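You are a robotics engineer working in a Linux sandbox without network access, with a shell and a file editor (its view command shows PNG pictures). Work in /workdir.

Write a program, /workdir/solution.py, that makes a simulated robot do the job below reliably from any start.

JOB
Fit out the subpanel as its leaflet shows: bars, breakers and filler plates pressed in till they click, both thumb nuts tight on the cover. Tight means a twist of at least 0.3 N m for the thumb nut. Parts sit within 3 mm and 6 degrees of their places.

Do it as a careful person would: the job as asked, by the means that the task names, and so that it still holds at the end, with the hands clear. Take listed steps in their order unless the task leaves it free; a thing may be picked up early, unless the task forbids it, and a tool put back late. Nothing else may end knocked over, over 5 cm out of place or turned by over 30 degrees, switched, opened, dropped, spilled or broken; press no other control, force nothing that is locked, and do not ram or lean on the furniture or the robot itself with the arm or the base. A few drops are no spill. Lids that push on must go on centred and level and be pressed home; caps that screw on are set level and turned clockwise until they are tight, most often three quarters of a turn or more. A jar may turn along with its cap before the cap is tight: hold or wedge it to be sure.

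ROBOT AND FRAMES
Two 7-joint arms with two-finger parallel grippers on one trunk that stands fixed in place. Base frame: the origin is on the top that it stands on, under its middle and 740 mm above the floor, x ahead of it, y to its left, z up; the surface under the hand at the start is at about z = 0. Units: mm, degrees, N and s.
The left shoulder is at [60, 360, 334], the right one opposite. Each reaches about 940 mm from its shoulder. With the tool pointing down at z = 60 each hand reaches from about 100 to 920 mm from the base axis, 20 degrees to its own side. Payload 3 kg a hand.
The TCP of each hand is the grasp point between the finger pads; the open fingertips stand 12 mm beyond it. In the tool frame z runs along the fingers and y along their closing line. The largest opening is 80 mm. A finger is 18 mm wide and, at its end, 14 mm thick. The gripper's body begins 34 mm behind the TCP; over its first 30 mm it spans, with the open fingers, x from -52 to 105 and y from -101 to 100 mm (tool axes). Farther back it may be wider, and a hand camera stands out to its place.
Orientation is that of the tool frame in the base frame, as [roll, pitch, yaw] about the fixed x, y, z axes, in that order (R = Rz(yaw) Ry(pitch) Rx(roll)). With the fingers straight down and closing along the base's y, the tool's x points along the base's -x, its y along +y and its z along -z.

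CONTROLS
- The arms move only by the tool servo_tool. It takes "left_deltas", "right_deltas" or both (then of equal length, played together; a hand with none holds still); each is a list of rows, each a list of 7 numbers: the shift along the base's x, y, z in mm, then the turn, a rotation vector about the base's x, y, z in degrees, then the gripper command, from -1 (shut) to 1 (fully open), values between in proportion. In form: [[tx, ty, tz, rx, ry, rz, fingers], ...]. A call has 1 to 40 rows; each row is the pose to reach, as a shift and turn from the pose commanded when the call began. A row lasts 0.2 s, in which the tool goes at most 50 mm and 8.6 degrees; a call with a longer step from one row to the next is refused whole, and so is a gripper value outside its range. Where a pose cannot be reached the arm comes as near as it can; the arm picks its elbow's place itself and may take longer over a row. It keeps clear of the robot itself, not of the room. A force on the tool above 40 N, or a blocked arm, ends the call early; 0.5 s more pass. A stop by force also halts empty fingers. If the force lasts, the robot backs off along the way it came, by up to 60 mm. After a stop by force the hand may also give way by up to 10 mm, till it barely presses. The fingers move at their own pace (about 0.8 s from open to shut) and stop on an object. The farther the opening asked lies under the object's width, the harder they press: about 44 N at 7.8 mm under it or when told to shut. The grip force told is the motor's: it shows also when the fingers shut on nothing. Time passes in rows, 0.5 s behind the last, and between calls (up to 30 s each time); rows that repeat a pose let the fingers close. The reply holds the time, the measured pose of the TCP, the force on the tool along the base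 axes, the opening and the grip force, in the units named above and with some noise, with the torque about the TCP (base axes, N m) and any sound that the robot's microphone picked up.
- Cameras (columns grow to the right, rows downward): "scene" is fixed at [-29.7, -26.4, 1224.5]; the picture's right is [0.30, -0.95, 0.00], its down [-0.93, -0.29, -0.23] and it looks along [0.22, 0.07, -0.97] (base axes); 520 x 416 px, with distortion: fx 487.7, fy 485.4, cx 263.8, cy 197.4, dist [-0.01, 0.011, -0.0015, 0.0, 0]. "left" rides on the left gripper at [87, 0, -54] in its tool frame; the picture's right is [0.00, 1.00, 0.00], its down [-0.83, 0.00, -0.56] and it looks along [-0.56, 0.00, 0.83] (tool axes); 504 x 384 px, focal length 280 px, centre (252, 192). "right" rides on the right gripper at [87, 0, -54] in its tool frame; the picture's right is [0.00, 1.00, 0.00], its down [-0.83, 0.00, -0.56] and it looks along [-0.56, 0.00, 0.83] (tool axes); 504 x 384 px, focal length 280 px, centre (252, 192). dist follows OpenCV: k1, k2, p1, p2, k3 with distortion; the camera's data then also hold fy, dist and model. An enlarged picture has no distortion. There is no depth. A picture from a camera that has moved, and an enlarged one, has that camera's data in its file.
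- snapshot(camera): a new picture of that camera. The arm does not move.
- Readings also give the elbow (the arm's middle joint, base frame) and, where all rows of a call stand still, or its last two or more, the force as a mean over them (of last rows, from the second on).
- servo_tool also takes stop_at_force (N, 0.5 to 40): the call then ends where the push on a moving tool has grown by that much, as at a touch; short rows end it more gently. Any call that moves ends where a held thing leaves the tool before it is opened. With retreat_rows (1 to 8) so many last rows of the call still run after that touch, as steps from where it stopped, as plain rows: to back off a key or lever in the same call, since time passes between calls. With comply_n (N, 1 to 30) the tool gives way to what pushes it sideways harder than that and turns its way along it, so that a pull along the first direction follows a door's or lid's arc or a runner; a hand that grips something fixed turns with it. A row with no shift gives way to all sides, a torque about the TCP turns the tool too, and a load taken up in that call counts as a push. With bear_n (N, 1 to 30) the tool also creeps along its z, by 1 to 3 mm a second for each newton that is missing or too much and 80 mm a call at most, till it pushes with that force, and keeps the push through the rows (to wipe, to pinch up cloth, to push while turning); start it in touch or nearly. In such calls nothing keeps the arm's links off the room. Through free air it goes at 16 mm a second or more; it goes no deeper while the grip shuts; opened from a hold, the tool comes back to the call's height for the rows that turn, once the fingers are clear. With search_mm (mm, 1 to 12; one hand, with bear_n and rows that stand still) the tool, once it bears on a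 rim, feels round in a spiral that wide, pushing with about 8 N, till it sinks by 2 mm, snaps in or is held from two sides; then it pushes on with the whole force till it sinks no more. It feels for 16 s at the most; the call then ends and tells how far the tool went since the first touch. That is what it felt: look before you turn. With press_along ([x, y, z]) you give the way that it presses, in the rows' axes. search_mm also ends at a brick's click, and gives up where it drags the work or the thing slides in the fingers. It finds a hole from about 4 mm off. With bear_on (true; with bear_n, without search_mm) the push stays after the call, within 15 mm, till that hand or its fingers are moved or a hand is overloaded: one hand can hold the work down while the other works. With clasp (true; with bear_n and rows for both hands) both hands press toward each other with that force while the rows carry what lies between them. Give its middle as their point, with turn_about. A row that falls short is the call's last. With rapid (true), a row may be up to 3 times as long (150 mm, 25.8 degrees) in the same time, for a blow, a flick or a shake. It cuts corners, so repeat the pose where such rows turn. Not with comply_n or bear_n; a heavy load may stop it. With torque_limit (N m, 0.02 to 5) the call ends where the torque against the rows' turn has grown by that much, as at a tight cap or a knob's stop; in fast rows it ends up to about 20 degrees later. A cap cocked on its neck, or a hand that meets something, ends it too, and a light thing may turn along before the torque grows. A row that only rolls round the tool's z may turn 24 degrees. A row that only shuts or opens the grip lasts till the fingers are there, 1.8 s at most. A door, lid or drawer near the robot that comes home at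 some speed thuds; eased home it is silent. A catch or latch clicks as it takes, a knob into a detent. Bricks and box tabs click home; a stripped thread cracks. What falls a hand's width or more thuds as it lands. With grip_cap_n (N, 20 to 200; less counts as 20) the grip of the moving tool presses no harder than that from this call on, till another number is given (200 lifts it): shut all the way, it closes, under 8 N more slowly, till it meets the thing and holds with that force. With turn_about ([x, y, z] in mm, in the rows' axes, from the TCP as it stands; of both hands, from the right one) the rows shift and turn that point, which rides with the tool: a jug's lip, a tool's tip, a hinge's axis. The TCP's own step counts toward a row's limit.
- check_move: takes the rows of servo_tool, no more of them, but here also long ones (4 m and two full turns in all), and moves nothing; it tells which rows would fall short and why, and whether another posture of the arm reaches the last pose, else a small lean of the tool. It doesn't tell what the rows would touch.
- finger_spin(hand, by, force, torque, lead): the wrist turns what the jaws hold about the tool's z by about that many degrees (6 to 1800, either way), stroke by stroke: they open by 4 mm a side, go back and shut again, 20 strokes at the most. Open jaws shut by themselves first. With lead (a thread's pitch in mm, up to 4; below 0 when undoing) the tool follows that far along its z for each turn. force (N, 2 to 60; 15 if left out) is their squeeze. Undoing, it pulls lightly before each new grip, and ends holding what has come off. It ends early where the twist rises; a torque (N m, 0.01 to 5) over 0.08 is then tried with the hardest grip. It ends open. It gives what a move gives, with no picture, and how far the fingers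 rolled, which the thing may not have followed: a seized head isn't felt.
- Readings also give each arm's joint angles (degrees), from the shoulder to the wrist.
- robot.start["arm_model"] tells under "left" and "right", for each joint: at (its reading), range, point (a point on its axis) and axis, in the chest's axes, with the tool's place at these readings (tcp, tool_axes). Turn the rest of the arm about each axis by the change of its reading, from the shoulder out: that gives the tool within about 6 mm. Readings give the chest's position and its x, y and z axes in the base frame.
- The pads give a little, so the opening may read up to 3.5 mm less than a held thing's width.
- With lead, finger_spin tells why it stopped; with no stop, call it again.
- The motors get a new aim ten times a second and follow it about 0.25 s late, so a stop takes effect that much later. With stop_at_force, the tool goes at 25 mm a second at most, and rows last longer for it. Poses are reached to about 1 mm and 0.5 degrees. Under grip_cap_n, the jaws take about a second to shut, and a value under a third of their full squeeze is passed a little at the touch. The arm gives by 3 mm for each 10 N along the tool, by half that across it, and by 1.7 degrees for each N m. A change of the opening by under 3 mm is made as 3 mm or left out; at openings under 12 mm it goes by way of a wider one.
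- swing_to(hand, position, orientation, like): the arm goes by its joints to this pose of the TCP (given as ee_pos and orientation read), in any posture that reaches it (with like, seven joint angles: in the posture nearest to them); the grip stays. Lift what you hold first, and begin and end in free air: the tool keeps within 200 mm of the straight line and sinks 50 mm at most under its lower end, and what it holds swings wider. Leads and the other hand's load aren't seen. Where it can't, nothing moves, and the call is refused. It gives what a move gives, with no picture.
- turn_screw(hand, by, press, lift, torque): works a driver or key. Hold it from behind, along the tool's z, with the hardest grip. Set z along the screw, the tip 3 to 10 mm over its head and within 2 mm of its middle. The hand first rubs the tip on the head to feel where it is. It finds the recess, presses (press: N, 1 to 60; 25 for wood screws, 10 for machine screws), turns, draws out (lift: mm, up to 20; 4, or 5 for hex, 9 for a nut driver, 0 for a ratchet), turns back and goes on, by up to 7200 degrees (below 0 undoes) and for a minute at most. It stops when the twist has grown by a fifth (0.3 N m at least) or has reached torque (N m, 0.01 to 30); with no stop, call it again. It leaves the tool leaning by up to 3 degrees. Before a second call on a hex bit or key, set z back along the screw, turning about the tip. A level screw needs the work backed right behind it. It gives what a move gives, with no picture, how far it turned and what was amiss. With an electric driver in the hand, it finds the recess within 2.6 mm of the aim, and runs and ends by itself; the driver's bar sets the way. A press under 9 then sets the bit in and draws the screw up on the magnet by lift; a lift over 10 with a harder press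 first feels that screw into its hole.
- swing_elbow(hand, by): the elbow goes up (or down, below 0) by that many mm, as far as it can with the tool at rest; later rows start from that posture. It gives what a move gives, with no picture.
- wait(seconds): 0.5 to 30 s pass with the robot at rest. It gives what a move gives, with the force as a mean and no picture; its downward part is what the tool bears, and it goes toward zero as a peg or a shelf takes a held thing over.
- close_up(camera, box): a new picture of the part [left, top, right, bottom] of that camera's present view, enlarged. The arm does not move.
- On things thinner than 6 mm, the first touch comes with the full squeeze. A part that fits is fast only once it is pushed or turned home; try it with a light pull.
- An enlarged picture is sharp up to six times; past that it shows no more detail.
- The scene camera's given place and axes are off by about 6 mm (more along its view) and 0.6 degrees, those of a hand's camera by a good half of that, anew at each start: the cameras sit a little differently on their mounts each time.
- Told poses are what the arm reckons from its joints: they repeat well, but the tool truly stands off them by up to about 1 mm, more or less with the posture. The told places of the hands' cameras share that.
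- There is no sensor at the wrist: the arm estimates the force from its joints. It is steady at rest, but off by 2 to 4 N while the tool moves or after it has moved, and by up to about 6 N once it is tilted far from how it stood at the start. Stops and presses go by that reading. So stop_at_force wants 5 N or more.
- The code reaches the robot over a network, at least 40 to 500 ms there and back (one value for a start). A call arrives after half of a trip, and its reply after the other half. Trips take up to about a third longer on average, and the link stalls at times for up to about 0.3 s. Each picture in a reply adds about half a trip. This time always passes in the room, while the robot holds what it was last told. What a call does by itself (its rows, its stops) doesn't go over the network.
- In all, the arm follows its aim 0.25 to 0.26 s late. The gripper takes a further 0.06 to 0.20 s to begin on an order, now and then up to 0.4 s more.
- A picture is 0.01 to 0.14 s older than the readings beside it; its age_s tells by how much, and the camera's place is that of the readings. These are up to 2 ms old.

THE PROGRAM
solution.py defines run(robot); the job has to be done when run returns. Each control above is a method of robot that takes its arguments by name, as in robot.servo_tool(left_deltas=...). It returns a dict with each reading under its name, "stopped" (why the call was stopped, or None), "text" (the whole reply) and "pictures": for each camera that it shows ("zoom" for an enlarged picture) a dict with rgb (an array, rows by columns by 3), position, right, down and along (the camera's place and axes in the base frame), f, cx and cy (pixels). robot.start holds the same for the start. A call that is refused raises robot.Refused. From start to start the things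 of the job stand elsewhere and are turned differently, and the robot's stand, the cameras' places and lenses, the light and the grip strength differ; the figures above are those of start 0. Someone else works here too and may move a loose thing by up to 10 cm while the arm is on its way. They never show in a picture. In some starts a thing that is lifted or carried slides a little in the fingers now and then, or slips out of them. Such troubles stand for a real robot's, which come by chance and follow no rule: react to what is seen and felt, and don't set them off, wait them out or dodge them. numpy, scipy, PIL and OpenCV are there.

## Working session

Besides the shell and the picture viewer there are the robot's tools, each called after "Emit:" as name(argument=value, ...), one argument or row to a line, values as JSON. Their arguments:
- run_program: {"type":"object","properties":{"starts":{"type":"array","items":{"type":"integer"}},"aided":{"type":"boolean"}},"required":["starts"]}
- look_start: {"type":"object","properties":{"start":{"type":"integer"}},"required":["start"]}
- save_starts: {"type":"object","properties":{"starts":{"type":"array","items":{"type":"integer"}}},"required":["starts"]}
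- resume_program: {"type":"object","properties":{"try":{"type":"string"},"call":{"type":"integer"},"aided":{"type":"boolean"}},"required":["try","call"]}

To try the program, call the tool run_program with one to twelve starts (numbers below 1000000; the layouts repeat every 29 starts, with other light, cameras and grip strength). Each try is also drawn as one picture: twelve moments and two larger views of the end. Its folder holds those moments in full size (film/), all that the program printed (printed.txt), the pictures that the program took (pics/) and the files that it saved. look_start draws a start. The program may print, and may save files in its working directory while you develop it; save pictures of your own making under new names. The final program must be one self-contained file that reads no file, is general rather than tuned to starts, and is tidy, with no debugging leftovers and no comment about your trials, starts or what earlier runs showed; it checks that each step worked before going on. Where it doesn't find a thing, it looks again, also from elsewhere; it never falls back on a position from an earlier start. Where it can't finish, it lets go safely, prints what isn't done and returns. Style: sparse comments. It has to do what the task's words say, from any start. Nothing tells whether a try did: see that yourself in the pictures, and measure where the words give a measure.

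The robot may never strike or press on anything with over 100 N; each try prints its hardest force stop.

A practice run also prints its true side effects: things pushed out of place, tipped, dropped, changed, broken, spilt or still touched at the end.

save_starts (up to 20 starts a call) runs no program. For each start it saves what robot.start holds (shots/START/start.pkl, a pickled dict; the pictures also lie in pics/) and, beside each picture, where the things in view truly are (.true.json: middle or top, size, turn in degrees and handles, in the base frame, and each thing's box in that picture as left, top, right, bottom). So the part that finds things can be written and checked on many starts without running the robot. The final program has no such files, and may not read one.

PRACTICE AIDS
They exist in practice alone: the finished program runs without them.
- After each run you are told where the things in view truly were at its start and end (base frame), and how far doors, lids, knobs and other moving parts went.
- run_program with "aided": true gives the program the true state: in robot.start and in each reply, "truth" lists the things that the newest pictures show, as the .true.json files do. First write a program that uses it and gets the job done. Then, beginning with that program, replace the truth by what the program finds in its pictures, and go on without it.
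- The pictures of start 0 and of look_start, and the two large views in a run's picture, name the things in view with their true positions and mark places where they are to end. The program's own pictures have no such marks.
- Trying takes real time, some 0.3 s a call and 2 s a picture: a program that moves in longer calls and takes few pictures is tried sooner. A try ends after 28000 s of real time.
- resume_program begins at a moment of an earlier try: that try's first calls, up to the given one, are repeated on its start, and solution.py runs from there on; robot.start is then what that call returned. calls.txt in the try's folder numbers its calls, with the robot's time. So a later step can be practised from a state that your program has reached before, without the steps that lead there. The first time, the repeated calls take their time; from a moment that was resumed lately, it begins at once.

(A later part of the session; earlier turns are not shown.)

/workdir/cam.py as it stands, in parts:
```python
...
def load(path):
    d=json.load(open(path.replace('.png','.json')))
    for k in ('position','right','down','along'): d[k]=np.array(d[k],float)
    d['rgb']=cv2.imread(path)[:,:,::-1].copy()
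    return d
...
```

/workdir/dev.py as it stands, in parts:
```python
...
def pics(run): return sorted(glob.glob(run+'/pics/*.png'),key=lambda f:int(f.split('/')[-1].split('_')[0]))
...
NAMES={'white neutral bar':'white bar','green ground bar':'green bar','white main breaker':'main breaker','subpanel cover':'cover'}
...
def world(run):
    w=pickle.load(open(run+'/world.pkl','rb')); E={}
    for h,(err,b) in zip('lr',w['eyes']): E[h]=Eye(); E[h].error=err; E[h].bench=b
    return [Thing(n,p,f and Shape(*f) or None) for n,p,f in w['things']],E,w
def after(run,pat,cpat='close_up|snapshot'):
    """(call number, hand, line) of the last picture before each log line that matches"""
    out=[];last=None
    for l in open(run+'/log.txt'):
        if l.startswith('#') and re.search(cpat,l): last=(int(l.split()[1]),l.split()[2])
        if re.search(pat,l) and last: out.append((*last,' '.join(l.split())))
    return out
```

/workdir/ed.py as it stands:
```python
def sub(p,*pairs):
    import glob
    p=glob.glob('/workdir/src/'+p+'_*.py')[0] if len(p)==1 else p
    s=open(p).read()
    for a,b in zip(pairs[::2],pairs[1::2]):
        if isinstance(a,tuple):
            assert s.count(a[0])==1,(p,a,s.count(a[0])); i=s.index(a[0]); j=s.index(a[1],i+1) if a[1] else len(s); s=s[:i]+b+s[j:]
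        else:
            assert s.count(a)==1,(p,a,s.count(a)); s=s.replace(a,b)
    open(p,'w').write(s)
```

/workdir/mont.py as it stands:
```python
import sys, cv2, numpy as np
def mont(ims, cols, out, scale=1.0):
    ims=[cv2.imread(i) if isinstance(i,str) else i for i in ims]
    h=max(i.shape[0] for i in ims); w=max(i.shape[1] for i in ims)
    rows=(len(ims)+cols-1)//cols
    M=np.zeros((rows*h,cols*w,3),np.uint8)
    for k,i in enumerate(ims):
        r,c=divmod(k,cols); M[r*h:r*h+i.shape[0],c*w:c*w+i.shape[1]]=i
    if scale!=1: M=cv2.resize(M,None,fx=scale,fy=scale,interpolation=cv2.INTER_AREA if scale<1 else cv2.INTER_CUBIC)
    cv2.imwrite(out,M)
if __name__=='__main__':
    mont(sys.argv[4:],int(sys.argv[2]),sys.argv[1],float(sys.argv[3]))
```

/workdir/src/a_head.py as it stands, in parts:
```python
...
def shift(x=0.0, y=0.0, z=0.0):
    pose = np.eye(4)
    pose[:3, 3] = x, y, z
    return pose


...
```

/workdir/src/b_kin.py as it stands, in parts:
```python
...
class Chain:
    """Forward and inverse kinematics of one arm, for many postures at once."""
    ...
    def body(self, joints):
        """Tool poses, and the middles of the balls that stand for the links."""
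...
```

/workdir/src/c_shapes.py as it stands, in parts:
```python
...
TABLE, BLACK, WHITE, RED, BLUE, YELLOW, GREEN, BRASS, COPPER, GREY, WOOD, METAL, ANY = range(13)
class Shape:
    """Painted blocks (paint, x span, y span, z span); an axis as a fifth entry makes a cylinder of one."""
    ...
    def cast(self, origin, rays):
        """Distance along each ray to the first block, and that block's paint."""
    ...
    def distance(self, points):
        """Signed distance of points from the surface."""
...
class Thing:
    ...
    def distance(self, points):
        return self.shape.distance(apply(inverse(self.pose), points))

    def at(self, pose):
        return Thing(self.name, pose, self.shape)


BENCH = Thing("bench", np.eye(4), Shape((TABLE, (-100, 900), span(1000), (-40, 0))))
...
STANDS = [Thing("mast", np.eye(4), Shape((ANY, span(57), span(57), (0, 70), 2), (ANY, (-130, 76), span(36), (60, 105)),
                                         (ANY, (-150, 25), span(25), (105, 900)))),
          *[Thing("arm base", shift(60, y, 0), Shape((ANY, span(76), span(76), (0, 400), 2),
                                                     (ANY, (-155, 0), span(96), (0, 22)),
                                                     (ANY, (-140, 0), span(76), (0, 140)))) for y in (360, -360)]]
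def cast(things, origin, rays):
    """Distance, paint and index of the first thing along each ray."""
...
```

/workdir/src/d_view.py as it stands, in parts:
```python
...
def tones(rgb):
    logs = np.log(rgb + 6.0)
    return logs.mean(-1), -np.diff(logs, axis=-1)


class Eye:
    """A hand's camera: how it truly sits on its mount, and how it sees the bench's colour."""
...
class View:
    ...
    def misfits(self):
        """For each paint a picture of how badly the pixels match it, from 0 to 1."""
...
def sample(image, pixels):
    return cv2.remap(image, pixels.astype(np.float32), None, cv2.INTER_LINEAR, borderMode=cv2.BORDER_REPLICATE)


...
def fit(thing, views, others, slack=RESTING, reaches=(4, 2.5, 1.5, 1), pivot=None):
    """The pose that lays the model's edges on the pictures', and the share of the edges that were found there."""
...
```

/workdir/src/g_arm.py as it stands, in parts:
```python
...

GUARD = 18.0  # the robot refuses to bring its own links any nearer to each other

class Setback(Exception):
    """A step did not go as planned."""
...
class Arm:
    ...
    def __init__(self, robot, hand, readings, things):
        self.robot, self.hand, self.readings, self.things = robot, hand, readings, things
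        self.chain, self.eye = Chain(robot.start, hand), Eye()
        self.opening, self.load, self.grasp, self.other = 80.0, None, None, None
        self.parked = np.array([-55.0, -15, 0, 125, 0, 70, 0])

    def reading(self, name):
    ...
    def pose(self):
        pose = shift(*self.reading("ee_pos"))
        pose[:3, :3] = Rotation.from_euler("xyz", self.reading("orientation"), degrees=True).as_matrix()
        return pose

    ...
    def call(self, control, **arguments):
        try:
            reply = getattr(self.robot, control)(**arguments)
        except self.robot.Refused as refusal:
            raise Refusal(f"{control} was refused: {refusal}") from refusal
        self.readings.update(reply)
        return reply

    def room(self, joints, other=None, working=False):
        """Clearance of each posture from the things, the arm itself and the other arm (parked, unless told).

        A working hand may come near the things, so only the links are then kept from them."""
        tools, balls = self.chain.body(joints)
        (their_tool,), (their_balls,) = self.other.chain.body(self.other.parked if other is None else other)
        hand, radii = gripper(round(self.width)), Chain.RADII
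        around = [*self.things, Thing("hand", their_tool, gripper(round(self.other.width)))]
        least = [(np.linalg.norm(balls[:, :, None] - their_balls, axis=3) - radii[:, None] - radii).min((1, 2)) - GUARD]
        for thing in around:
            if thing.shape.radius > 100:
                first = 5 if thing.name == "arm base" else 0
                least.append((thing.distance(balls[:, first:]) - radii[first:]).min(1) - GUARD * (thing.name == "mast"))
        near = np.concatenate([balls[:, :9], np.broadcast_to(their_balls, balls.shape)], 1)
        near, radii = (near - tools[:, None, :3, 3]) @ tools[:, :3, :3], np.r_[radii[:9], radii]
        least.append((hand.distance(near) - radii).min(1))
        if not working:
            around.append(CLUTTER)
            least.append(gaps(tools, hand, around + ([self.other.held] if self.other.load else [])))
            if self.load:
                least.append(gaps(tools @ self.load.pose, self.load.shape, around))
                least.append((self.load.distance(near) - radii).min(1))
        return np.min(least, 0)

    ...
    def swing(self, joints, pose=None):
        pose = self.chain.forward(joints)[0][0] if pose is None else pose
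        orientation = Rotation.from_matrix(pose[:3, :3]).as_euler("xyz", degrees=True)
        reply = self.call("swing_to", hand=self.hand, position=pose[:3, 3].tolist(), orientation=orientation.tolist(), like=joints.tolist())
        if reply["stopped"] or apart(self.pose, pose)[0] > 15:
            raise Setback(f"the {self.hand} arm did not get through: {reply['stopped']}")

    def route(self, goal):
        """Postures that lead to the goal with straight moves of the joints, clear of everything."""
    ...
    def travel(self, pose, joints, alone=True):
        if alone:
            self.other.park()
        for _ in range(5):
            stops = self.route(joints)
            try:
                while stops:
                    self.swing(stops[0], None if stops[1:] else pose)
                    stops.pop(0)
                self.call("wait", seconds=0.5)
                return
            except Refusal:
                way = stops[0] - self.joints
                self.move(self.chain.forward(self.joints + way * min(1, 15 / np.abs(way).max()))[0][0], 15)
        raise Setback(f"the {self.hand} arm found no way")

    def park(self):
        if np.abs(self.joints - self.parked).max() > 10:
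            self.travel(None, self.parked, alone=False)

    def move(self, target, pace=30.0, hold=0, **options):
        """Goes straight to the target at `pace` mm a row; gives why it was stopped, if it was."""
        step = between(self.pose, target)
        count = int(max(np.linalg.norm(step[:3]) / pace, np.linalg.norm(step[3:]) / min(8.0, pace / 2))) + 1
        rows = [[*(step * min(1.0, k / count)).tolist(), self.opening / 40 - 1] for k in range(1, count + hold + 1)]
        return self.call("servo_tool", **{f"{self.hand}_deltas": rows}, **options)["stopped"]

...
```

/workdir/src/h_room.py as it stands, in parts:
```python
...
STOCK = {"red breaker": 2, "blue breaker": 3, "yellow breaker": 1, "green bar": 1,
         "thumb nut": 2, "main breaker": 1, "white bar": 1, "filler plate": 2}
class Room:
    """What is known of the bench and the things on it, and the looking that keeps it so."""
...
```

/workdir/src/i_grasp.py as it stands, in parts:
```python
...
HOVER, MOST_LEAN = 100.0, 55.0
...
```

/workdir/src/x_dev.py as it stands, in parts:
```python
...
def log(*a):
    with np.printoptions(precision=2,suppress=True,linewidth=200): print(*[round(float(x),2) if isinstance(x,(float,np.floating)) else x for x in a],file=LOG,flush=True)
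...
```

```bash
cd /workdir && export OMP_NUM_THREADS=1; for r in runs/017*; do grep -hE "SETBACK|NOHOLD|AUDIT [BM]|REFUSED|Error|NOROUTE|reach" $r/log.txt | sed -E "s/  */ /g; s/swing_to was refused: it found no way there; nothing moved//; s/^/${r#*start} /" | cut -c1-170; done | uniq; grep -h "  calibrate" runs/017*/log.txt | sed -E 's/  */ /g' | awk 'NR%4==1'
```

```text
10 SETBACK the right camera cannot get a view
10 NOHOLD white bar [494.7 92.9 7.41]
10 # 184 l swing<travel<hover REFUSED  [15.4, 33.2, 12.0, 57.6, -17.3, 84.5, 49.7] [68.3, 62.5, 2.7, 53.3, -19.3, 61.8, 84.4] [-51.4, -15.1, -3.1, 125.1, -1.0, 69.9, 0.9]
10 # 186 l swing<travel<hover REFUSED  [28.0, 41.6, 13.3, 56.5, -20.3, 78.7, 60.3] [68.3, 62.5, 2.7, 53.3, -19.3, 61.8, 84.4] [-51.4, -15.0, -3.1, 125.1, -1.1, 69.9, 0.8]
10 # 188 l swing<travel<hover REFUSED  [40.9, 50.3, 13.5, 54.2, -23.4, 73.6, 70.4] [68.3, 62.5, 2.7, 53.3, -19.3, 61.8, 84.4] [-51.4, -15.1, -3.1, 125.1, -1.1, 69.9, 0.8]
10 # 190 l swing<travel<hover REFUSED  [52.9, 57.5, 13.4, 53.5, -26.2, 68.0, 79.5] [68.3, 62.5, 2.7, 53.3, -19.3, 61.8, 84.4] [-51.4, -15.0, -3.1, 125.1, -1.1, 69.9, 0.8]
10 # 192 l swing<travel<hover REFUSED  [61.2, 63.3, 16.0, 53.0, -32.1, 64.0, 88.4] [68.3, 62.5, 2.7, 53.3, -19.3, 61.8, 84.4] [-51.4, -15.0, -3.1, 125.1, -1.1, 69.9, 0.8]
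10 SETBACK the left arm found no way
10 # 208 l swing<travel<hover REFUSED  [58.1, 45.5, 9.2, 81.3, -24.7, 60.1, -60.8] [61.9, 46.5, 11.0, 82.3, -10.1, 52.1, -40.7] [-53.2, -14.9, -1.6, 124.9, -0.4, 70.1, 0.
10 # 210 l swing<travel<hover REFUSED  [50.7, 48.9, 24.3, 81.1, -25.9, 56.8, -39.6] [61.9, 46.5, 11.0, 82.3, -10.1, 52.1, -40.7] [-53.2, -14.9, -1.6, 124.9, -0.4, 70.1, 0
10 # 212 l swing<travel<hover REFUSED  [41.1, 54.4, 40.1, 81.1, -37.9, 58.1, -28.0] [50.5, 44.8, 27.5, 81.0, -22.0, 61.4, -35.3] [-53.2, -14.9, -1.6, 124.9, -0.4, 70.1, 0
10 # 215 l swing<travel<hover REFUSED  [56.5, 34.8, 18.8, 68.3, -4.7, 60.5, -39.9] [61.9, 46.5, 11.0, 82.3, -10.1, 52.1, -40.7] [-53.1, -14.9, -1.6, 124.9, -0.4, 70.1, 0.
10 # 217 l swing<travel<hover REFUSED  [39.1, 56.4, 43.7, 80.2, -41.9, 60.1, -25.4] [61.4, 40.7, 11.9, 81.5, -9.1, 58.7, -41.2] [-53.1, -14.9, -1.6, 124.9, -0.4, 70.1, 0.
10 SETBACK the left arm found no way
10 # 225 l swing<travel<hover REFUSED  [39.0, 19.1, 23.4, 113.1, -2.7, 40.8, -53.1] [44.6, 55.7, 43.5, 81.8, -24.0, 59.0, -94.3] [-53.1, -14.9, -1.6, 124.9, -0.4, 70.1, 0
10 # 227 l swing<travel<hover REFUSED  [43.2, 31.7, 28.1, 101.9, -8.5, 47.0, -69.3] [44.6, 55.7, 43.5, 81.8, -24.0, 59.0, -94.3] [-53.1, -14.9, -1.6, 124.9, -0.4, 70.1, 0
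10 # 229 l swing<travel<hover REFUSED  [26.4, 66.0, 66.9, 86.9, -50.8, 66.7, -68.5] [44.6, 55.7, 43.5, 81.8, -24.0, 59.0, -94.3] [-53.1, -14.9, -1.6, 124.9, -0.4, 70.1, 0
10 # 230 l move<travel<hover 321.9 [ 209.5 -319.3 128.6] F [ 2.7 -0.6 -3.2] w 80.0 left hand out of reach, approached as far as the arm can: row 2 (row 2: the arm would m
10 # 232 l swing<travel<hover REFUSED  [17.4, 80.5, 88.8, 71.1, -64.1, 97.7, -78.7] [44.6, 55.7, 43.5, 81.8, -24.0, 59.0, -94.3] [-53.1, -14.9, -1.6, 124.9, -0.4, 70.1, 0
10 # 234 l swing<travel<hover REFUSED  [24.6, 84.2, 87.8, 73.8, -66.5, 93.6, -79.2] [37.7, 46.1, 43.2, 93.0, -21.5, 69.4, -86.6] [-53.1, -14.9, -1.6, 124.9, -0.4, 70.1, 0
10 # 235 l move<travel<hover 327.7 [ 215.4 -292.5 151. ] F [ 2.4 -1.2 -0.9] w 80.0 left hand out of reach, approached as far as the arm can: row 5 (row 5: the arm would m
10 SETBACK the left arm found no way
10 NOHOLD blue breaker [ 161.72 -488.97 12.55]
12 AUDIT BAD white bar [490.85 244.13 12. ] 1.21 180.0 0 0.7
12 AUDIT BAD yellow breaker [ 554.52 -172.86 12.55] 2.63 90.0 90 0.87
12 AUDIT BAD red breaker [ 301.48 -319.02 12.55] 2.72 90.0 90 0.85
12 NOHOLD white bar [490.85 244.13 12. ]
12 NOHOLD green bar [493.85 132.92 7.41]
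12 NOHOLD main breaker [181.77 260.14 25.25]
12 # 183 l swing<travel<hover REFUSED  [3.8, 7.7, 9.5, 119.6, 4.8, 52.9, -45.9] [61.5, 29.7, 18.4, 114.3, 10.1, 35.8, -91.1] [-53.4, -14.9, -1.6, 124.9, -0.3, 70.1, 0.2]
12 # 185 l swing<travel<hover REFUSED  [12.4, 13.9, 18.7, 118.2, 3.5, 48.2, -55.7] [61.5, 29.7, 18.4, 114.3, 10.1, 35.8, -91.1] [-53.3, -14.9, -1.6, 124.9, -0.3, 70.1, 0.
12 # 187 l swing<travel<hover REFUSED  [19.7, 19.8, 26.7, 117.1, 1.6, 44.2, -64.0] [61.5, 29.7, 18.4, 114.3, 10.1, 35.8, -91.1] [-53.3, -14.9, -1.6, 124.9, -0.3, 70.1, 0.
12 # 189 l swing<travel<hover REFUSED  [26.3, 25.1, 32.5, 116.3, -1.7, 41.0, -69.2] [61.5, 29.7, 18.4, 114.3, 10.1, 35.8, -91.1] [-53.3, -14.9, -1.6, 124.9, -0.3, 70.1, 0
12 # 191 l swing<travel<hover REFUSED  [33.3, 29.6, 34.8, 115.3, -4.0, 38.8, -73.9] [61.5, 29.7, 18.4, 114.3, 10.1, 35.8, -91.1] [-53.3, -14.9, -1.6, 124.9, -0.3, 70.1, 0
12 SETBACK the left arm found no way
13 # 202 l swing<travel<hover REFUSED  [55.1, 45.9, 10.5, 80.4, -8.9, 69.7, 1.3] [60.4, 50.8, 10.9, 74.5, -10.3, 55.7, -72.7] [-53.6, -15.1, -1.3, 125.1, -0.4, 69.9, 0.3]
13 # 204 l swing<travel<hover REFUSED  [53.9, 47.2, 13.6, 79.2, -11.3, 67.0, -12.7] [60.4, 50.8, 10.9, 74.5, -10.3, 55.7, -72.7] [-53.6, -15.1, -1.3, 125.1, -0.4, 69.9, 0
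13 # 206 l swing<travel<hover REFUSED  [53.1, 48.4, 16.4, 78.3, -14.2, 64.2, -25.7] [60.4, 50.8, 10.9, 74.5, -10.3, 55.7, -72.7] [-53.6, -15.1, -1.3, 125.1, -0.4, 69.9, 0
13 # 208 l swing<travel<hover REFUSED  [52.2, 49.9, 19.2, 77.1, -16.9, 61.9, -38.8] [60.4, 50.8, 10.9, 74.5, -10.3, 55.7, -72.7] [-53.6, -15.1, -1.3, 125.1, -0.4, 69.9, 0
13 # 210 l swing<travel<hover REFUSED  [51.9, 51.8, 21.5, 75.0, -19.6, 60.8, -51.0] [60.4, 50.8, 10.9, 74.5, -10.3, 55.7, -72.7] [-53.6, -15.1, -1.3, 125.1, -0.4, 69.9, 0
13 SETBACK the left arm found no way
13 # 223 l swing<travel<hover REFUSED  [3.4, 10.6, 6.9, 112.8, -5.7, 57.1, 7.6] [63.9, 36.3, 11.5, 100.7, -9.8, 44.0, 14.6] [-51.6, -15.1, -3.1, 125.1, -0.7, 69.8, 0.8]
13 # 225 l swing<travel<hover REFUSED  [13.0, 17.4, 13.9, 109.6, -8.6, 54.2, 11.0] [63.9, 36.3, 11.5, 100.7, -9.8, 44.0, 14.6] [-51.6, -15.1, -3.1, 125.1, -0.7, 69.8, 0.8
13 # 227 l swing<travel<hover REFUSED  [22.4, 23.8, 19.3, 106.7, -12.0, 51.7, 13.8] [63.9, 36.3, 11.5, 100.7, -9.8, 44.0, 14.6] [-51.6, -15.1, -3.1, 125.1, -0.7, 69.8, 0.
13 # 229 l swing<travel<hover REFUSED  [31.8, 29.4, 22.9, 104.2, -15.9, 49.6, 17.2] [63.9, 36.3, 11.5, 100.7, -9.8, 44.0, 14.6] [-51.6, -15.1, -3.1, 125.1, -0.7, 69.8, 0.
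13 # 231 l swing<travel<hover REFUSED  [39.8, 34.1, 25.4, 102.6, -19.0, 47.7, 19.4] [63.9, 36.3, 11.5, 100.7, -9.8, 44.0, 14.6] [-51.6, -15.1, -3.1, 125.1, -0.7, 69.8, 0.
13 SETBACK the left arm found no way
17 AUDIT BAD yellow breaker [ 225.35 -484.73 12.55] 2.67 90.0 90 0.85
17 NOHOLD white bar [517.23 55.29 12. ]
17 NOHOLD green bar [454.39 1.65 7.41]
17 # 196 l swing<travel<hover REFUSED  [58.9, 48.8, 9.0, 76.4, -8.3, 55.4, -8.7] [66.1, 54.9, 11.2, 66.3, 5.3, 64.9, 66.1] [-53.1, -15.0, -1.6, 124.9, -0.5, 70.2, 0.4]
17 # 198 l swing<travel<hover REFUSED  [61.4, 49.7, 7.9, 74.6, -4.4, 57.1, 5.7] [66.1, 54.9, 11.2, 66.3, 5.3, 64.9, 66.1] [-53.1, -15.0, -1.6, 124.9, -0.5, 70.2, 0.4]
17 # 200 l swing<travel<hover REFUSED  [54.2, 52.9, 21.0, 72.1, -13.1, 60.0, 26.1] [66.1, 54.9, 11.2, 66.3, 5.3, 64.9, 66.1] [-53.1, -15.0, -1.7, 124.9, -0.5, 70.2, 0.4]
17 # 202 l swing<travel<hover REFUSED  [41.1, 63.2, 46.9, 68.9, -35.5, 67.0, 53.6] [66.1, 54.9, 11.2, 66.3, 5.3, 64.9, 66.1] [-53.1, -15.0, -1.7, 124.9, -0.5, 70.2, 0.4]
17 # 205 l swing<travel<hover REFUSED  [63.9, 37.4, 5.4, 45.0, 1.6, 91.0, 85.0] [66.1, 54.9, 11.2, 66.3, 5.3, 64.9, 66.1] [-53.1, -15.0, -1.7, 124.9, -0.5, 70.2, 0.4]
17 SETBACK the left arm found no way
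17 # 213 l swing<travel<hover REFUSED  [38.9, 1.0, -17.9, 105.9, -31.8, 47.7, 88.1] [61.6, 46.7, 11.1, 77.8, -0.3, 85.2, 15.7] [-53.0, -15.0, -1.7, 124.9, -0.5, 70.2, 0.4
17 # 215 l swing<travel<hover REFUSED  [42.9, 10.8, -10.9, 99.8, -25.9, 55.8, 73.7] [61.6, 46.7, 11.1, 77.8, -0.3, 85.2, 15.7] [-53.0, -15.0, -1.7, 124.9, -0.5, 70.2, 0.4
17 # 217 l swing<travel<hover REFUSED  [46.0, 20.0, -3.4, 94.2, -19.5, 63.4, 58.6] [61.6, 46.7, 11.1, 77.8, -0.3, 85.2, 15.7] [-53.0, -15.0, -1.7, 124.9, -0.5, 70.2, 0.4]
17 # 219 l swing<travel<hover REFUSED  [49.3, 29.2, 4.5, 88.7, -14.6, 71.1, 44.7] [61.6, 46.7, 11.1, 77.8, -0.3, 85.2, 15.7] [-53.0, -15.0, -1.7, 124.9, -0.5, 70.2, 0.4]
17 # 221 l swing<travel<hover REFUSED  [52.2, 38.8, 12.4, 82.6, -9.9, 79.1, 31.1] [61.6, 46.7, 11.1, 77.8, -0.3, 85.2, 15.7] [-53.0, -15.0, -1.7, 124.9, -0.5, 70.2, 0.4]
17 SETBACK the left arm found no way
19 NOHOLD white bar [486.34 241.69 7.41]
19 NOHOLD green bar [426.14 2.48 7.41]
19 # 178 l swing<travel<hover REFUSED  [17.7, 7.2, 5.7, 87.9, -12.3, 78.1, -29.6] [64.5, 50.4, 8.3, 72.8, -18.6, 68.7, -38.6] [-52.8, -15.1, -2.1, 125.0, -0.5, 70.0, 0.4]
19 # 180 l swing<travel<hover REFUSED  [27.4, 21.6, 13.2, 82.4, -16.9, 76.2, -31.2] [64.5, 50.4, 8.3, 72.8, -18.6, 68.7, -38.6] [-52.7, -15.1, -2.1, 125.0, -0.5, 70.0, 0.
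19 # 182 l swing<travel<hover REFUSED  [37.4, 33.7, 18.0, 78.8, -21.5, 73.6, -32.1] [64.5, 50.4, 8.3, 72.8, -18.6, 68.7, -38.6] [-52.7, -15.1, -2.2, 125.0, -0.5, 70.0, 0.
19 # 184 l swing<travel<hover REFUSED  [46.9, 44.1, 20.7, 75.1, -25.4, 72.4, -33.1] [64.5, 50.4, 8.3, 72.8, -18.6, 68.7, -38.6] [-52.7, -15.1, -2.2, 125.0, -0.5, 70.0, 0.
19 # 186 l swing<travel<hover REFUSED  [48.1, 53.6, 31.2, 72.5, -36.9, 73.5, -30.1] [64.5, 50.4, 8.3, 72.8, -18.6, 68.7, -38.6] [-52.7, -15.1, -2.2, 125.0, -0.5, 70.0, 0.
19 SETBACK the left arm found no way
19 # 194 l swing<travel<hover REFUSED  [42.3, -10.3, 17.6, 124.4, 4.9, 65.7, 12.5] [67.2, 57.0, 9.5, 63.0, -9.1, 60.7, -26.7] [-52.7, -15.1, -2.2, 125.1, -0.5, 70.0, 0.4]
19 # 196 l swing<travel<hover REFUSED  [44.0, 5.1, 19.9, 110.3, 1.4, 65.2, 4.1] [67.2, 57.0, 9.5, 63.0, -9.1, 60.7, -26.7] [-52.7, -15.1, -2.2, 125.1, -0.5, 70.0, 0.4]
19 # 198 l swing<travel<hover REFUSED  [46.5, 20.6, 21.7, 96.4, -3.5, 64.2, -3.9] [67.2, 57.0, 9.5, 63.0, -9.1, 60.7, -26.7] [-52.7, -15.1, -2.2, 125.1, -0.5, 70.0, 0.4]
19 # 200 l swing<travel<hover REFUSED  [51.0, 36.4, 22.1, 82.7, -9.5, 62.9, -11.3] [67.2, 57.0, 9.5, 63.0, -9.1, 60.7, -26.7] [-52.7, -15.1, -2.2, 125.1, -0.5, 70.0, 0.4]
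19 # 201 l move<travel<hover 264.4 [ 301.4 -356. 159.6] F [0.2 2.6 0.6] w 80.0 left hand out of reach, approached as far as the arm can: row 8 (row 8: the arm would meet 
19 # 202 l swing<travel<hover REFUSED  [33.1, 74.4, 72.7, 66.6, -66.9, 80.1, -0.8] [47.7, 63.7, 41.5, 62.7, -45.2, 71.5, -8.0] [-52.7, -15.1, -2.2, 125.1, -0.5, 70.0, 0.4
19 # 203 l move<travel<hover 265.5 [ 301.3 -356. 159.7] F [0.2 2.5 0.6] w 80.0 left hand out of reach, approached as far as the arm can: row 1 (row 1: the arm would meet 
19 SETBACK the left arm found no way
2 SETBACK the right camera cannot get a view
2 AUDIT BAD red breaker [154.55 69.31 12.55] 2.74 90.0 90 0.68
2 AUDIT BAD green bar [504.88 -8.8 7.41] 2.8 102.0 102 0.69
2 AUDIT BAD blue breaker [ 240.2 -351.42 12.55] 2.55 90.0 90 0.78
2 AUDIT MISSED ('filler plate', (317.0, -147.0, 11.0))
2 NOHOLD white bar [441.92 198.34 7.41]
2 # 205 l swing<travel<hover REFUSED  [6.2, 4.7, 5.7, 122.4, -16.8, 53.8, -38.4] [66.7, 23.7, 11.9, 120.6, -33.2, 37.1, -77.2] [-53.0, -15.2, -1.7, 125.3, -0.5, 69.7, 0.5
2 # 207 l swing<travel<hover REFUSED  [14.5, 9.3, 14.1, 122.2, -22.4, 50.0, -47.0] [66.7, 23.7, 11.9, 120.6, -33.2, 37.1, -77.2] [-53.0, -15.2, -1.7, 125.3, -0.5, 69.7, 0
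2 # 209 l swing<travel<hover REFUSED  [22.1, 13.9, 21.1, 121.8, -28.3, 46.7, -53.9] [66.7, 23.7, 11.9, 120.6, -33.2, 37.1, -77.2] [-53.0, -15.2, -1.7, 125.3, -0.5, 69.7, 
2 # 211 l swing<travel<hover REFUSED  [28.7, 18.3, 26.7, 120.9, -33.2, 44.9, -59.7] [66.7, 23.7, 11.9, 120.6, -33.2, 37.1, -77.2] [-53.0, -15.2, -1.7, 125.3, -0.5, 69.7, 
2 # 213 l swing<travel<hover REFUSED  [34.5, 22.1, 30.5, 120.4, -38.4, 43.6, -63.4] [66.7, 23.7, 11.9, 120.6, -33.2, 37.1, -77.2] [-53.0, -15.2, -1.7, 125.3, -0.5, 69.7, 
2 SETBACK the left arm found no way
3 SETBACK the right camera cannot get a view
3 AUDIT BAD blue breaker [362.02 -95.97 12.55] 2.83 90.0 90 0.71
3 NOHOLD filler plate [129.46 216.42 11. ]
3 NOHOLD yellow breaker [363.73 -4.58 12.55]
3 NOHOLD white bar [452.18 200.55 7.41]
3 # 183 l swing<travel<hover REFUSED  [55.5, 33.7, 13.8, 104.1, 6.7, 50.8, 54.6] [66.2, 46.6, 10.3, 81.9, -9.4, 52.3, 15.1] [-53.6, -14.9, -1.2, 125.0, -0.3, 70.0, 0.4]
3 # 185 l swing<travel<hover REFUSED  [47.9, 41.3, 26.3, 95.4, -11.3, 52.3, 46.3] [66.2, 46.6, 10.3, 81.9, -9.4, 52.3, 15.1] [-53.6, -14.9, -1.2, 125.0, -0.3, 69.9, 0.4]
3 # 187 l swing<travel<hover REFUSED  [38.4, 52.5, 43.0, 87.4, -33.9, 57.8, 43.6] [66.2, 46.6, 10.3, 81.9, -9.4, 52.3, 15.1] [-53.6, -14.9, -1.2, 125.0, -0.3, 69.9, 0.4]
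3 # 190 l swing<travel<hover REFUSED  [13.2, 59.0, 47.5, 60.0, -60.0, 71.6, 61.4] [66.2, 46.6, 10.3, 81.9, -9.4, 52.3, 15.1] [-53.6, -14.9, -1.2, 125.0, -0.3, 69.9, 0.5]
3 # 192 l swing<travel<hover REFUSED  [21.1, 61.5, 51.8, 65.3, -59.2, 71.8, 52.1] [66.2, 46.6, 10.3, 81.9, -9.4, 52.3, 15.1] [-53.6, -14.9, -1.2, 125.1, -0.3, 69.9, 0.4]
3 SETBACK the left arm found no way
5 AUDIT BAD white bar [439.71 271.55 7.41] 1.4 102.0 96 0.48
5 AUDIT BAD blue breaker [464.73 -93.45 12.55] 3.31 90.0 90 0.56
5 AUDIT BAD red breaker [ 265.58 -325.28 12.55] 2.74 90.0 90 0.81
5 NOHOLD white bar [439.71 271.55 7.41]
6 # 189 l swing<travel<hover REFUSED  [4.2, 15.6, 5.7, 103.0, 0.1, 67.7, 18.7] [62.7, 46.2, 11.5, 80.8, 0.8, 65.6, 36.7] [-53.7, -15.0, -1.1, 125.0, -0.3, 69.9, 0.4]
6 # 191 l swing<travel<hover REFUSED  [14.7, 23.6, 12.2, 97.5, -2.0, 67.2, 24.7] [62.7, 46.2, 11.5, 80.8, 0.8, 65.6, 36.7] [-53.7, -15.0, -1.1, 125.0, -0.3, 69.9, 0.3]
6 # 193 l swing<travel<hover REFUSED  [25.2, 31.2, 17.4, 92.4, -3.9, 66.6, 30.0] [62.7, 46.2, 11.5, 80.8, 0.8, 65.6, 36.7] [-53.7, -15.0, -1.2, 125.0, -0.4, 69.9, 0.3]
6 # 195 l swing<travel<hover REFUSED  [35.6, 38.3, 21.0, 87.5, -6.0, 66.6, 35.0] [62.7, 46.2, 11.5, 80.8, 0.8, 65.6, 36.7] [-53.7, -15.0, -1.2, 125.0, -0.4, 69.9, 0.3]
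6 # 197 l swing<travel<hover REFUSED  [45.0, 43.7, 23.2, 84.1, -8.1, 66.2, 39.2] [62.7, 46.2, 11.5, 80.8, 0.8, 65.6, 36.7] [-53.7, -15.0, -1.2, 125.0, -0.4, 69.9, 0.3]
6 SETBACK the left arm found no way
7 AUDIT BAD thumb nut [344.24 407.04 13.2 ] 0.99 90.0 0 0.23
7 NOHOLD thumb nut [437.59 220.33 9. ]
7 NOHOLD thumb nut [344.24 407.04 13.2 ]
7 NOROUTE left [-52.5, -15.1, -2.3, 125.2, -0.6, 69.9, 0.3] [60.2, 28.1, 27.5, 119.4, -54.9, 73.6, -28.3] [-56.4, -15.2, 1.4, 125.2, 0.5, 69.8, -0.4]
7 SETBACK no clear way for the left arm
7 # 198 l swing<travel<hover REFUSED  [4.3, 6.6, 7.2, 120.7, -17.6, 51.6, -45.9] [66.3, 27.6, 9.7, 116.6, -33.4, 33.1, -91.8] [-53.5, -14.8, -1.2, 124.9, -0.3, 70.2, 0.5]
7 # 200 l swing<travel<hover REFUSED  [12.3, 12.0, 15.0, 119.6, -23.8, 47.5, -55.4] [66.3, 27.6, 9.7, 116.6, -33.4, 33.1, -91.8] [-53.5, -14.8, -1.3, 124.9, -0.3, 70.2, 0
7 # 202 l swing<travel<hover REFUSED  [22.4, 16.8, 18.6, 118.6, -28.2, 44.1, -64.6] [66.3, 27.6, 9.7, 116.6, -33.4, 33.1, -91.8] [-53.5, -14.8, -1.3, 124.9, -0.3, 70.2, 0
7 # 204 l swing<travel<hover REFUSED  [29.3, 21.7, 24.2, 117.4, -34.2, 42.0, -71.2] [66.3, 27.6, 9.7, 116.6, -33.4, 33.1, -91.8] [-53.5, -14.8, -1.3, 124.9, -0.3, 70.2, 0
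7 # 206 l swing<travel<hover REFUSED  [35.4, 25.9, 27.8, 116.5, -40.0, 40.6, -75.7] [66.3, 27.6, 9.7, 116.6, -33.4, 33.1, -91.8] [-53.5, -14.8, -1.3, 124.9, -0.3, 70.2, 0
7 SETBACK the left arm found no way
8 SETBACK the right camera cannot get a view
8 NOHOLD yellow breaker [ 343.63 -218.85 12.55]
9 AUDIT BAD main breaker [ 98.04 -106.92 25.25] 5.88 90.0 90 0.79
9 AUDIT BAD blue breaker [111.92 87.32 12.55] 3.49 90.0 90 0.88
9 AUDIT BAD red breaker [558.29 -99.81 12.55] 3.48 90.0 90 0.72
9 AUDIT BAD yellow breaker [495.49 44.83 12.55] 3.21 90.0 90 0.87
9 AUDIT BAD filler plate [389.56 -42.96 11. ] 4.29 0.0 0 0.94
9 AUDIT BAD blue breaker [ 364.08 -327.04 12.55] 4.06 90.0 90 0.64
9 AUDIT BAD red breaker [ 472.06 -266.5 12.55] 3.63 90.0 90 0.79
9 AUDIT BAD filler plate [ 351.52 -124. 11. ] 4.03 0.0 0 0.82
9 NOHOLD white bar [500.24 155.79 7.41]
9 NOHOLD green bar [191.31 253.52 7.41]
 calibrate 4.3s [-1.32 2.82 1.38 -0.08 0.05 -0.42] [324.67 -0.35 0.12 -0.22 0.07 -90.01]
 calibrate 4.1s [ 0.06 1.62 8.3 0.1 -0.01 0.42] [324.64 0.49 0.2 -0.18 -0.04 -90.14]
 calibrate 3.3s [-3.6 0.61 4.38 -0.07 0.15 -0.34] [275.63 98.87 0.11 -0.08 -0.06 -90. ]
 calibrate 3.1s [-2.35 -0.99 0.35 0.01 -0.17 0.47] [324.38 199.86 0.12 -0. 0.01 -90.39]
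 calibrate 3.2s [-0.95 -4.1 0.05 -0.24 -0.18 0.5 ] [324.64 200.76 0.04 -0.13 0.08 -90.2 ]
 calibrate 4.0s [ 2.42 -0.96 -9.18 -0.12 0.03 0.42] [324.87 -0.6 0.08 -0.2 0.06 -90.08]
```

```bash
cd /workdir && export OMP_NUM_THREADS=1; cat >> dev.py <<'E'
def records(run):
    out=[];fs=pics(run)[3:]
    with open(run+'/pics.pkl','rb') as f:
        while True:
            try: out.append(pickle.load(f))
            except EOFError: break
    for r,f in zip(out,fs): r['file']=f
    return out
def rview(r,eye=None):
    if eye is None: eye=Eye(); eye.error=r['error']; eye.bench=r['bench']
    return View(load(r['file']),eye,r['width'])
def rthings(r): return [BENCH,*STANDS]+[Thing(n,p,f and Shape(*f) or None) for n,p,f in r['things']]
class Fake:
    def __init__(s,n): s.start=pickle.load(open(f'/workdir/shots/{n%29}/start.pkl','rb'))
E
cat > tmp/t1.py <<'E'
import sys; sys.path.insert(0,'.')
from dev import *
room=Room(Fake(4)); A={'l':room.left,'r':room.right}
bad=set();good=[]
for run in glob.glob('runs/017*'):
    for l in open(run+'/log.txt'):
        if 'REFUSED' in l:
            q=[eval(x) for x in re.findall(r'\[.*?\]',l)]; bad.add((l.split()[2],tuple(q[1]))); good.append((l.split()[2],q[0]))
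    good+=[(r['hand'][0],r['joints']) for r in records(run)]
def feat(h,q):
    a=A[h]; t,b=a.chain.body(np.array(q)); _,o=a.other.chain.body(a.other.parked)
    m=STANDS[0].distance(b[0])-Chain.RADII; d=np.linalg.norm(b[0][:,None]-o[0],axis=2)-Chain.RADII[:,None]-Chain.RADII
    return np.r_[m.min(),m.argmin(),b[0,m.argmin()],d.min(),np.unravel_index(d.argmin(),d.shape)].round()
B=np.array([feat(*x) for x in bad]); G=np.array([feat(*x) for x in good])
print(B[np.argsort(-B[:,0])].astype(int)); print(G[np.argsort(G[:,0])[:12]].astype(int)); print(G[np.argsort(G[:,5])[:6]].astype(int))
E
python3 tmp/t1.py
```

```text
[[143   5 198 136 534  72  12   1]
 [120   5 191 100 491  24  12   1]
 [113   5 191  79 448  68  12   1]
 [ 97   5 161 108 523  75  12   1]
 [ 73   5  96 140 578  61  12   1]
 [ 70   5 147  76 478  91  12   1]
 [ 70   5  87 141 580  83  12   1]
 [ 65   5 126 101 528  75  12   1]
 [ 65   8 152  14 516  85  12   1]
 [ 63   5 136  84 499  73  12   1]
 [ 62   5 134  84 500  68  12   1]
 [ 59   5 109 112 547  51  12   1]
 [ 57   5 129  84 502  55  12   1]
 [ 53   5 130  71 478  64  12   1]
 [ 42   5 114  79 499  26  12   1]
 [ 42   5 127  45 409  72  12   1]
 [ 41   5 122  60 457  31  12   1]
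 [ 38   5 120  55 445  34  12   1]]
[[ 21  11 104 -21 297 179  12   0]
 [ 23  10  88  62 411  94  11   0]
 [ 25   9 112  -9 464  92  11   1]
 [ 26   9 113 -19 433 107  12   1]
 [ 27  12 103 -59 347 131  11   1]
 [ 31  11 113 -39 323 201  12   0]
 [ 33  12 116   9 336 209  12   1]
 [ 37   5 116  66 474 132  12   1]
 [ 38   9 125  -6 440 117  12   1]
 [ 39  12 108 -75 330  96  11   1]
 [ 40   7  10 127 584 302   7   4]
 [ 40   7  10 127 584 302   7   4]]
[[  87    6  106 -150  585   45   11    5]
 [  87    6  106 -150  585   45   11    5]
 [  94    6  152 -117  538   48   11    0]
 [  94    6  152 -117  538   48   11    0]
 [ 103    6  150 -133  557   65   11    0]
 [ 103    6  150 -133  557   65   11    0]]
```

```bash
cd /workdir && export OMP_NUM_THREADS=1; cat >> tmp/t1.py <<'E'
def f2(h,q):
    a=A[h]; t,b=a.chain.body(np.array(q)); s=a.other.chain.points[1]
    return np.r_[h=='l',(np.linalg.norm(b[0]-s,axis=1)-Chain.RADII).min(),b[0,12]-s,t[0,:3,3]-s].round()
print('--');B=np.array([f2(*x) for x in bad]); G=np.unique([f2(*x) for x in good],axis=0)
print(B[np.argsort(-B[:,1])][:8].astype(int)); print(G[np.argsort(G[:,1])[:12]].astype(int)); print(room.right.chain.body(room.right.parked)[1][0,:7].round(),room.left.chain.body(room.right.parked)[1][0,:2].round())
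E
python3 tmp/t1.py | sed -n '/--/,$p'
```

```text
--
[[   1  218  252  112  -13  277   28 -220]
 [   1  204  132  226  -18  165  127 -218]
 [   1  202  106  238   -4  138  151 -208]
 [   1  201  225  121   44  235   41 -166]
 [   1  200  232  113   13  195  125 -208]
 [   1  200  220  122   57  243   37 -150]
 [   1  200  207  153   15  162  115 -202]
 [   1  195  244   64  -20  315  -17 -217]]
[[   0  176  249 -166   16  273  -82 -191]
 [   0  192  243 -197   16  267 -113 -191]
 [   0  192  246 -194   16  271 -109 -191]
 [   0  194   81 -269    4   40 -282 -216]
 [   0  195  247 -197   16  272 -114 -191]
 [   0  195  247 -197   17  273 -114 -190]
 [   0  197  245 -201   16  271 -117 -191]
 [   0  201  212 -217   21  265 -130 -179]
 [   1  201  220  137    5  164   45 -192]
 [   1  202  233  113   24  156   67 -183]
 [   1  203  253   65  -18  314  -17 -218]
 [   1  204  125  231   -5  103  160 -218]]
[[  11. -394.  334.]
 [ 109. -326.  334.]
 [  44. -337.  441.]
 [  32. -320.  517.]
 [  20. -303.  593.]
 [  18. -387.  661.]
 [ 100. -330.  661.]] [[109. 326. 334.]
 [ 11. 394. 334.]]
```

```bash
cd /workdir && export OMP_NUM_THREADS=1
python3 - <<'E'
from ed import sub
sub('g','''        for thing in around:
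            if thing.shape.radius > 100:''','''        least.append(np.linalg.norm(balls[:, -1] - self.other.chain.points[1], axis=1) - SHOULDER_GUARD)
        least += [10 * (np.abs(np.atleast_2d(joints) - posture)[:, :6].max(1) - 8) for posture in self.refused]
        for thing in around:
            if thing.shape.radius > 100:''',
'GUARD = 18.0  #','GUARD, SHOULDER_GUARD = 18.0, 280.0  #',
'        self.parked = np.array([-55.0, -15, 0, 125, 0, 70, 0])\n','        self.parked, self.refused = np.array([-55.0, -15, 0, 125, 0, 70, 0]), []\n',
('        for _ in range(5):\n            stops = self.route','    def park'),'''        for attempt in range(4):
            stops = self.route(joints)
            try:
                while stops:
                    self.swing(stops[0], None if stops[1:] else pose)
                    stops.pop(0)
                self.call("wait", seconds=0.5)
                return
            except Refusal:
                if not attempt:
                    self.move(shift(20, 0, 30) @ self.pose, 10)
                    continue
                self.refused.append(stops[0])
                if not stops[1:]:
                    break
        raise Setback(f"the {self.hand} arm found no way")

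''')
E
cat > tmp/ds.py <<'E'
import sys; sys.path.insert(0,'/workdir')
from dev import *
def dataset(pat='runs/017*'):
    """zoom/hover records with spot and kind"""
    out=[]
    for run in sorted(glob.glob('/workdir/'+pat)):
        R={r['n']:r for r in records(run)}
        for n,h,l in after(run,'^(ZOOM|HOVER)'):
            r=R[n]; r['spot']=np.array([float(x) for x in re.findall(r'-?\d+\.?\d*',l[l.index('['):])]); r['kind']=l.split()[0]; r['run']=run
            out.append(r)
    return out
def fixed(r): return [t for t in rthings(r) if t.name not in STOCK]
def label(r,t):
    tilt=np.degrees(np.arccos(np.clip(t.pose[2,2],-1,1)))
    for u in r['truth']:
        if NAMES.get(u['name'],u['name'])==t.name and np.linalg.norm((t.middle-u['centre'])[:2])<6.5 and min(abs(tilt-u['tilt']),abs(180-tilt-u['tilt']) if t.kind=='nut' else 99)<8: return True
    return False
E
cat > tmp/t2.py <<'E'
from ds import *
D=dataset(); print(len(D))
S={}
for r in D:
    T=rthings(r); W=[t for t in world(r['run'])[0] if t.name in STOCK]
    c=[t for t in W if np.linalg.norm((t.middle-r['spot'])[:2])<8 and label(r,t)]
    if not c: continue
    v=rview(r); t=c[0]; oth=fixed(r)+[w for w in W if w is not t]
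    t=t.at(fit(t,[v],oth,reaches=(5,4,2.5,1.5,1))[0])
    px=np.stack(np.meshgrid(np.arange(0,v.size[0],3),np.arange(0,v.size[1],3)),-1)
    rays=v.rays(px).reshape(-1,3); d,p,w=[x.reshape(px.shape[:2]) for x in cast([t,v.fingers]+oth,v.pose[:3,3],rays)]
    z=v.pose[2,3]+np.minimum(d,1e4)*rays[:,2].reshape(d.shape); flat=(np.abs(np.gradient(z)).sum(0)<.2)
    (l,h),(bl,bh)=tones(sample(v.smooth,px)),tones(v.eye.bench)
    tab=(p==TABLE)&(cv2.dilate((w==0).astype(np.uint8),np.ones((31,31)))>0)&(cv2.dilate((w==0).astype(np.uint8),np.ones((7,7)))==0)
    if tab.sum()<30: continue
    l0=np.median(l[tab]); S.setdefault(('table',0,1),[]).append([l0-bl,*(np.median(h[tab],0)-bh),0])
    for k in set(t.shape.paints):
        for f in (0,1):
            m=cv2.erode(((p==k)&(w==0)&(flat==f)).astype(np.uint8),np.ones((3,3)))>0
            if m.sum()>15: S.setdefault((t.kind,k,f),[]).append([np.median(l[m])-l0,*(np.median(h[m],0)-bh),sample(v.misfits[k],px)[m].mean()])
N='TABLE BLACK WHITE RED BLUE YELLOW GREEN BRASS COPPER GREY WOOD METAL'.split()
for k in sorted(S):
    a=np.array(S[k]); print(k[0],N[k[1]],'flat' if k[2] else 'side',len(a),*[np.percentile(a[:,i],[1,10,50,90,99]) for i in range(3)],np.percentile(a[:,3],[50,90,99]))
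E
cd tmp && time python3 t2.py | sed -E 's/  */ /g; s/\[ /[/g; s/0\././g'
```

```text
541
bar WHITE side 23 [-.11 .32 .48 .56 .69] [-.09 -.07 -.04 -.04 . ] [-.13 -.1 -.08 -.07 -.03] [.04 .15 .48]
bar GREEN side 32 [-.59 -.47 -.3 -.13 -.01] [-.82 -.78 -.63 -.57 -.54] [.25 .26 .3 .39 .42] [. .01 .1 ]
bar METAL side 54 [-.26 -.02 .49 .7 .8 ] [-.1 -.08 -.05 -.02 .01] [-.15 -.14 -.1 -.07 -.04] [.04 .24 .55]
breaker BLACK side 170 [-1.69 -1.43 -1.01 -.64 -.45] [-.06 -.03 -.01 .01 .03] [-.12 -.05 -.03 .02 .05] [.47 .79 .95]
breaker BLACK flat 240 [-1.09 -.98 -.67 -.4 -.23] [-.07 -.06 -.06 -.05 -.02] [-.15 -.13 -.12 -.11 -.07] [.01 .11 .32]
breaker WHITE side 19 [-.72 -.48 -.19 .22 .61] [-.08 -.05 -.02 -. . ] [-.11 -.07 -.04 -.01 . ] [.75 1. 1. ]
breaker WHITE flat 226 [.27 .45 .54 .65 .77] [-.07 -.06 -.04 -.03 -.01] [-.13 -.09 -.07 -.06 -.03] [. .09 .71]
breaker RED side 35 [-1.72 -1.44 -.93 -.52 -.39] [.38 .51 .75 .94 1. ] [-.03 -. .03 .08 .1 ] [.03 .29 .53]
breaker RED flat 71 [-.58 -.51 -.37 -.08 .1 ] [.44 .66 .98 1.15 1.21] [-.1 -.08 -.04 . .02] [. . .24]
breaker BLUE side 56 [-1.2 -1.06 -.64 -.39 -.26] [-.62 -.43 -.28 -.13 -.08] [-.72 -.65 -.53 -.34 -.26] [.04 .35 .53]
breaker BLUE flat 101 [-.68 -.32 -.18 .02 .21] [-.63 -.59 -.47 -.31 -.26] [-.72 -.7 -.64 -.52 -.48] [. .19 .28]
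breaker YELLOW side 18 [-1.38 -1.06 -.7 -.29 -.14] [.11 .13 .16 .19 .2 ] [.4 .49 .78 .97 .98] [. .15 .23]
breaker YELLOW flat 36 [-.27 -.1 .01 .17 .35] [.11 .13 .15 .16 .24] [.55 .68 1.03 1.3 1.33] [. . .]
nut BLACK flat 22 [-2.15 -2. -1.78 -1.47 -1.31] [.16 .17 .23 .35 .58] [.43 .46 .7 .81 1.13] [1. 1. 1.]
nut BRASS side 45 [-1.1 -.92 -.59 -.4 -.28] [.09 .12 .17 .21 .26] [.21 .29 .42 .59 .67] [.07 .14 .24]
nut BRASS flat 66 [-.79 -.62 -.05 .42 .61] [-.08 -.03 .16 .19 .23] [-.06 .31 .69 .74 .79] [. .06 .75]
plate BLACK side 60 [-2.14 -1.83 -1.5 -1.2 -1.04] [-.1 -.06 -.04 -.02 -.01] [-.19 -.13 -.09 -.06 -.02] [.02 .18 .31]
plate BLACK flat 70 [-1.06 -1.01 -.69 -.4 -.36] [-.07 -.06 -.05 -.05 -.03] [-.15 -.13 -.12 -.11 -.08] [. . .08]
table TABLE flat 432 [-.36 -.19 .09 .28 .37] [-.02 -.01 . .01 .05] [-.03 -.01 . .01 .04] [. . .]
real	1m12.951s
user	1m11.132s
sys	0m1.226s
```

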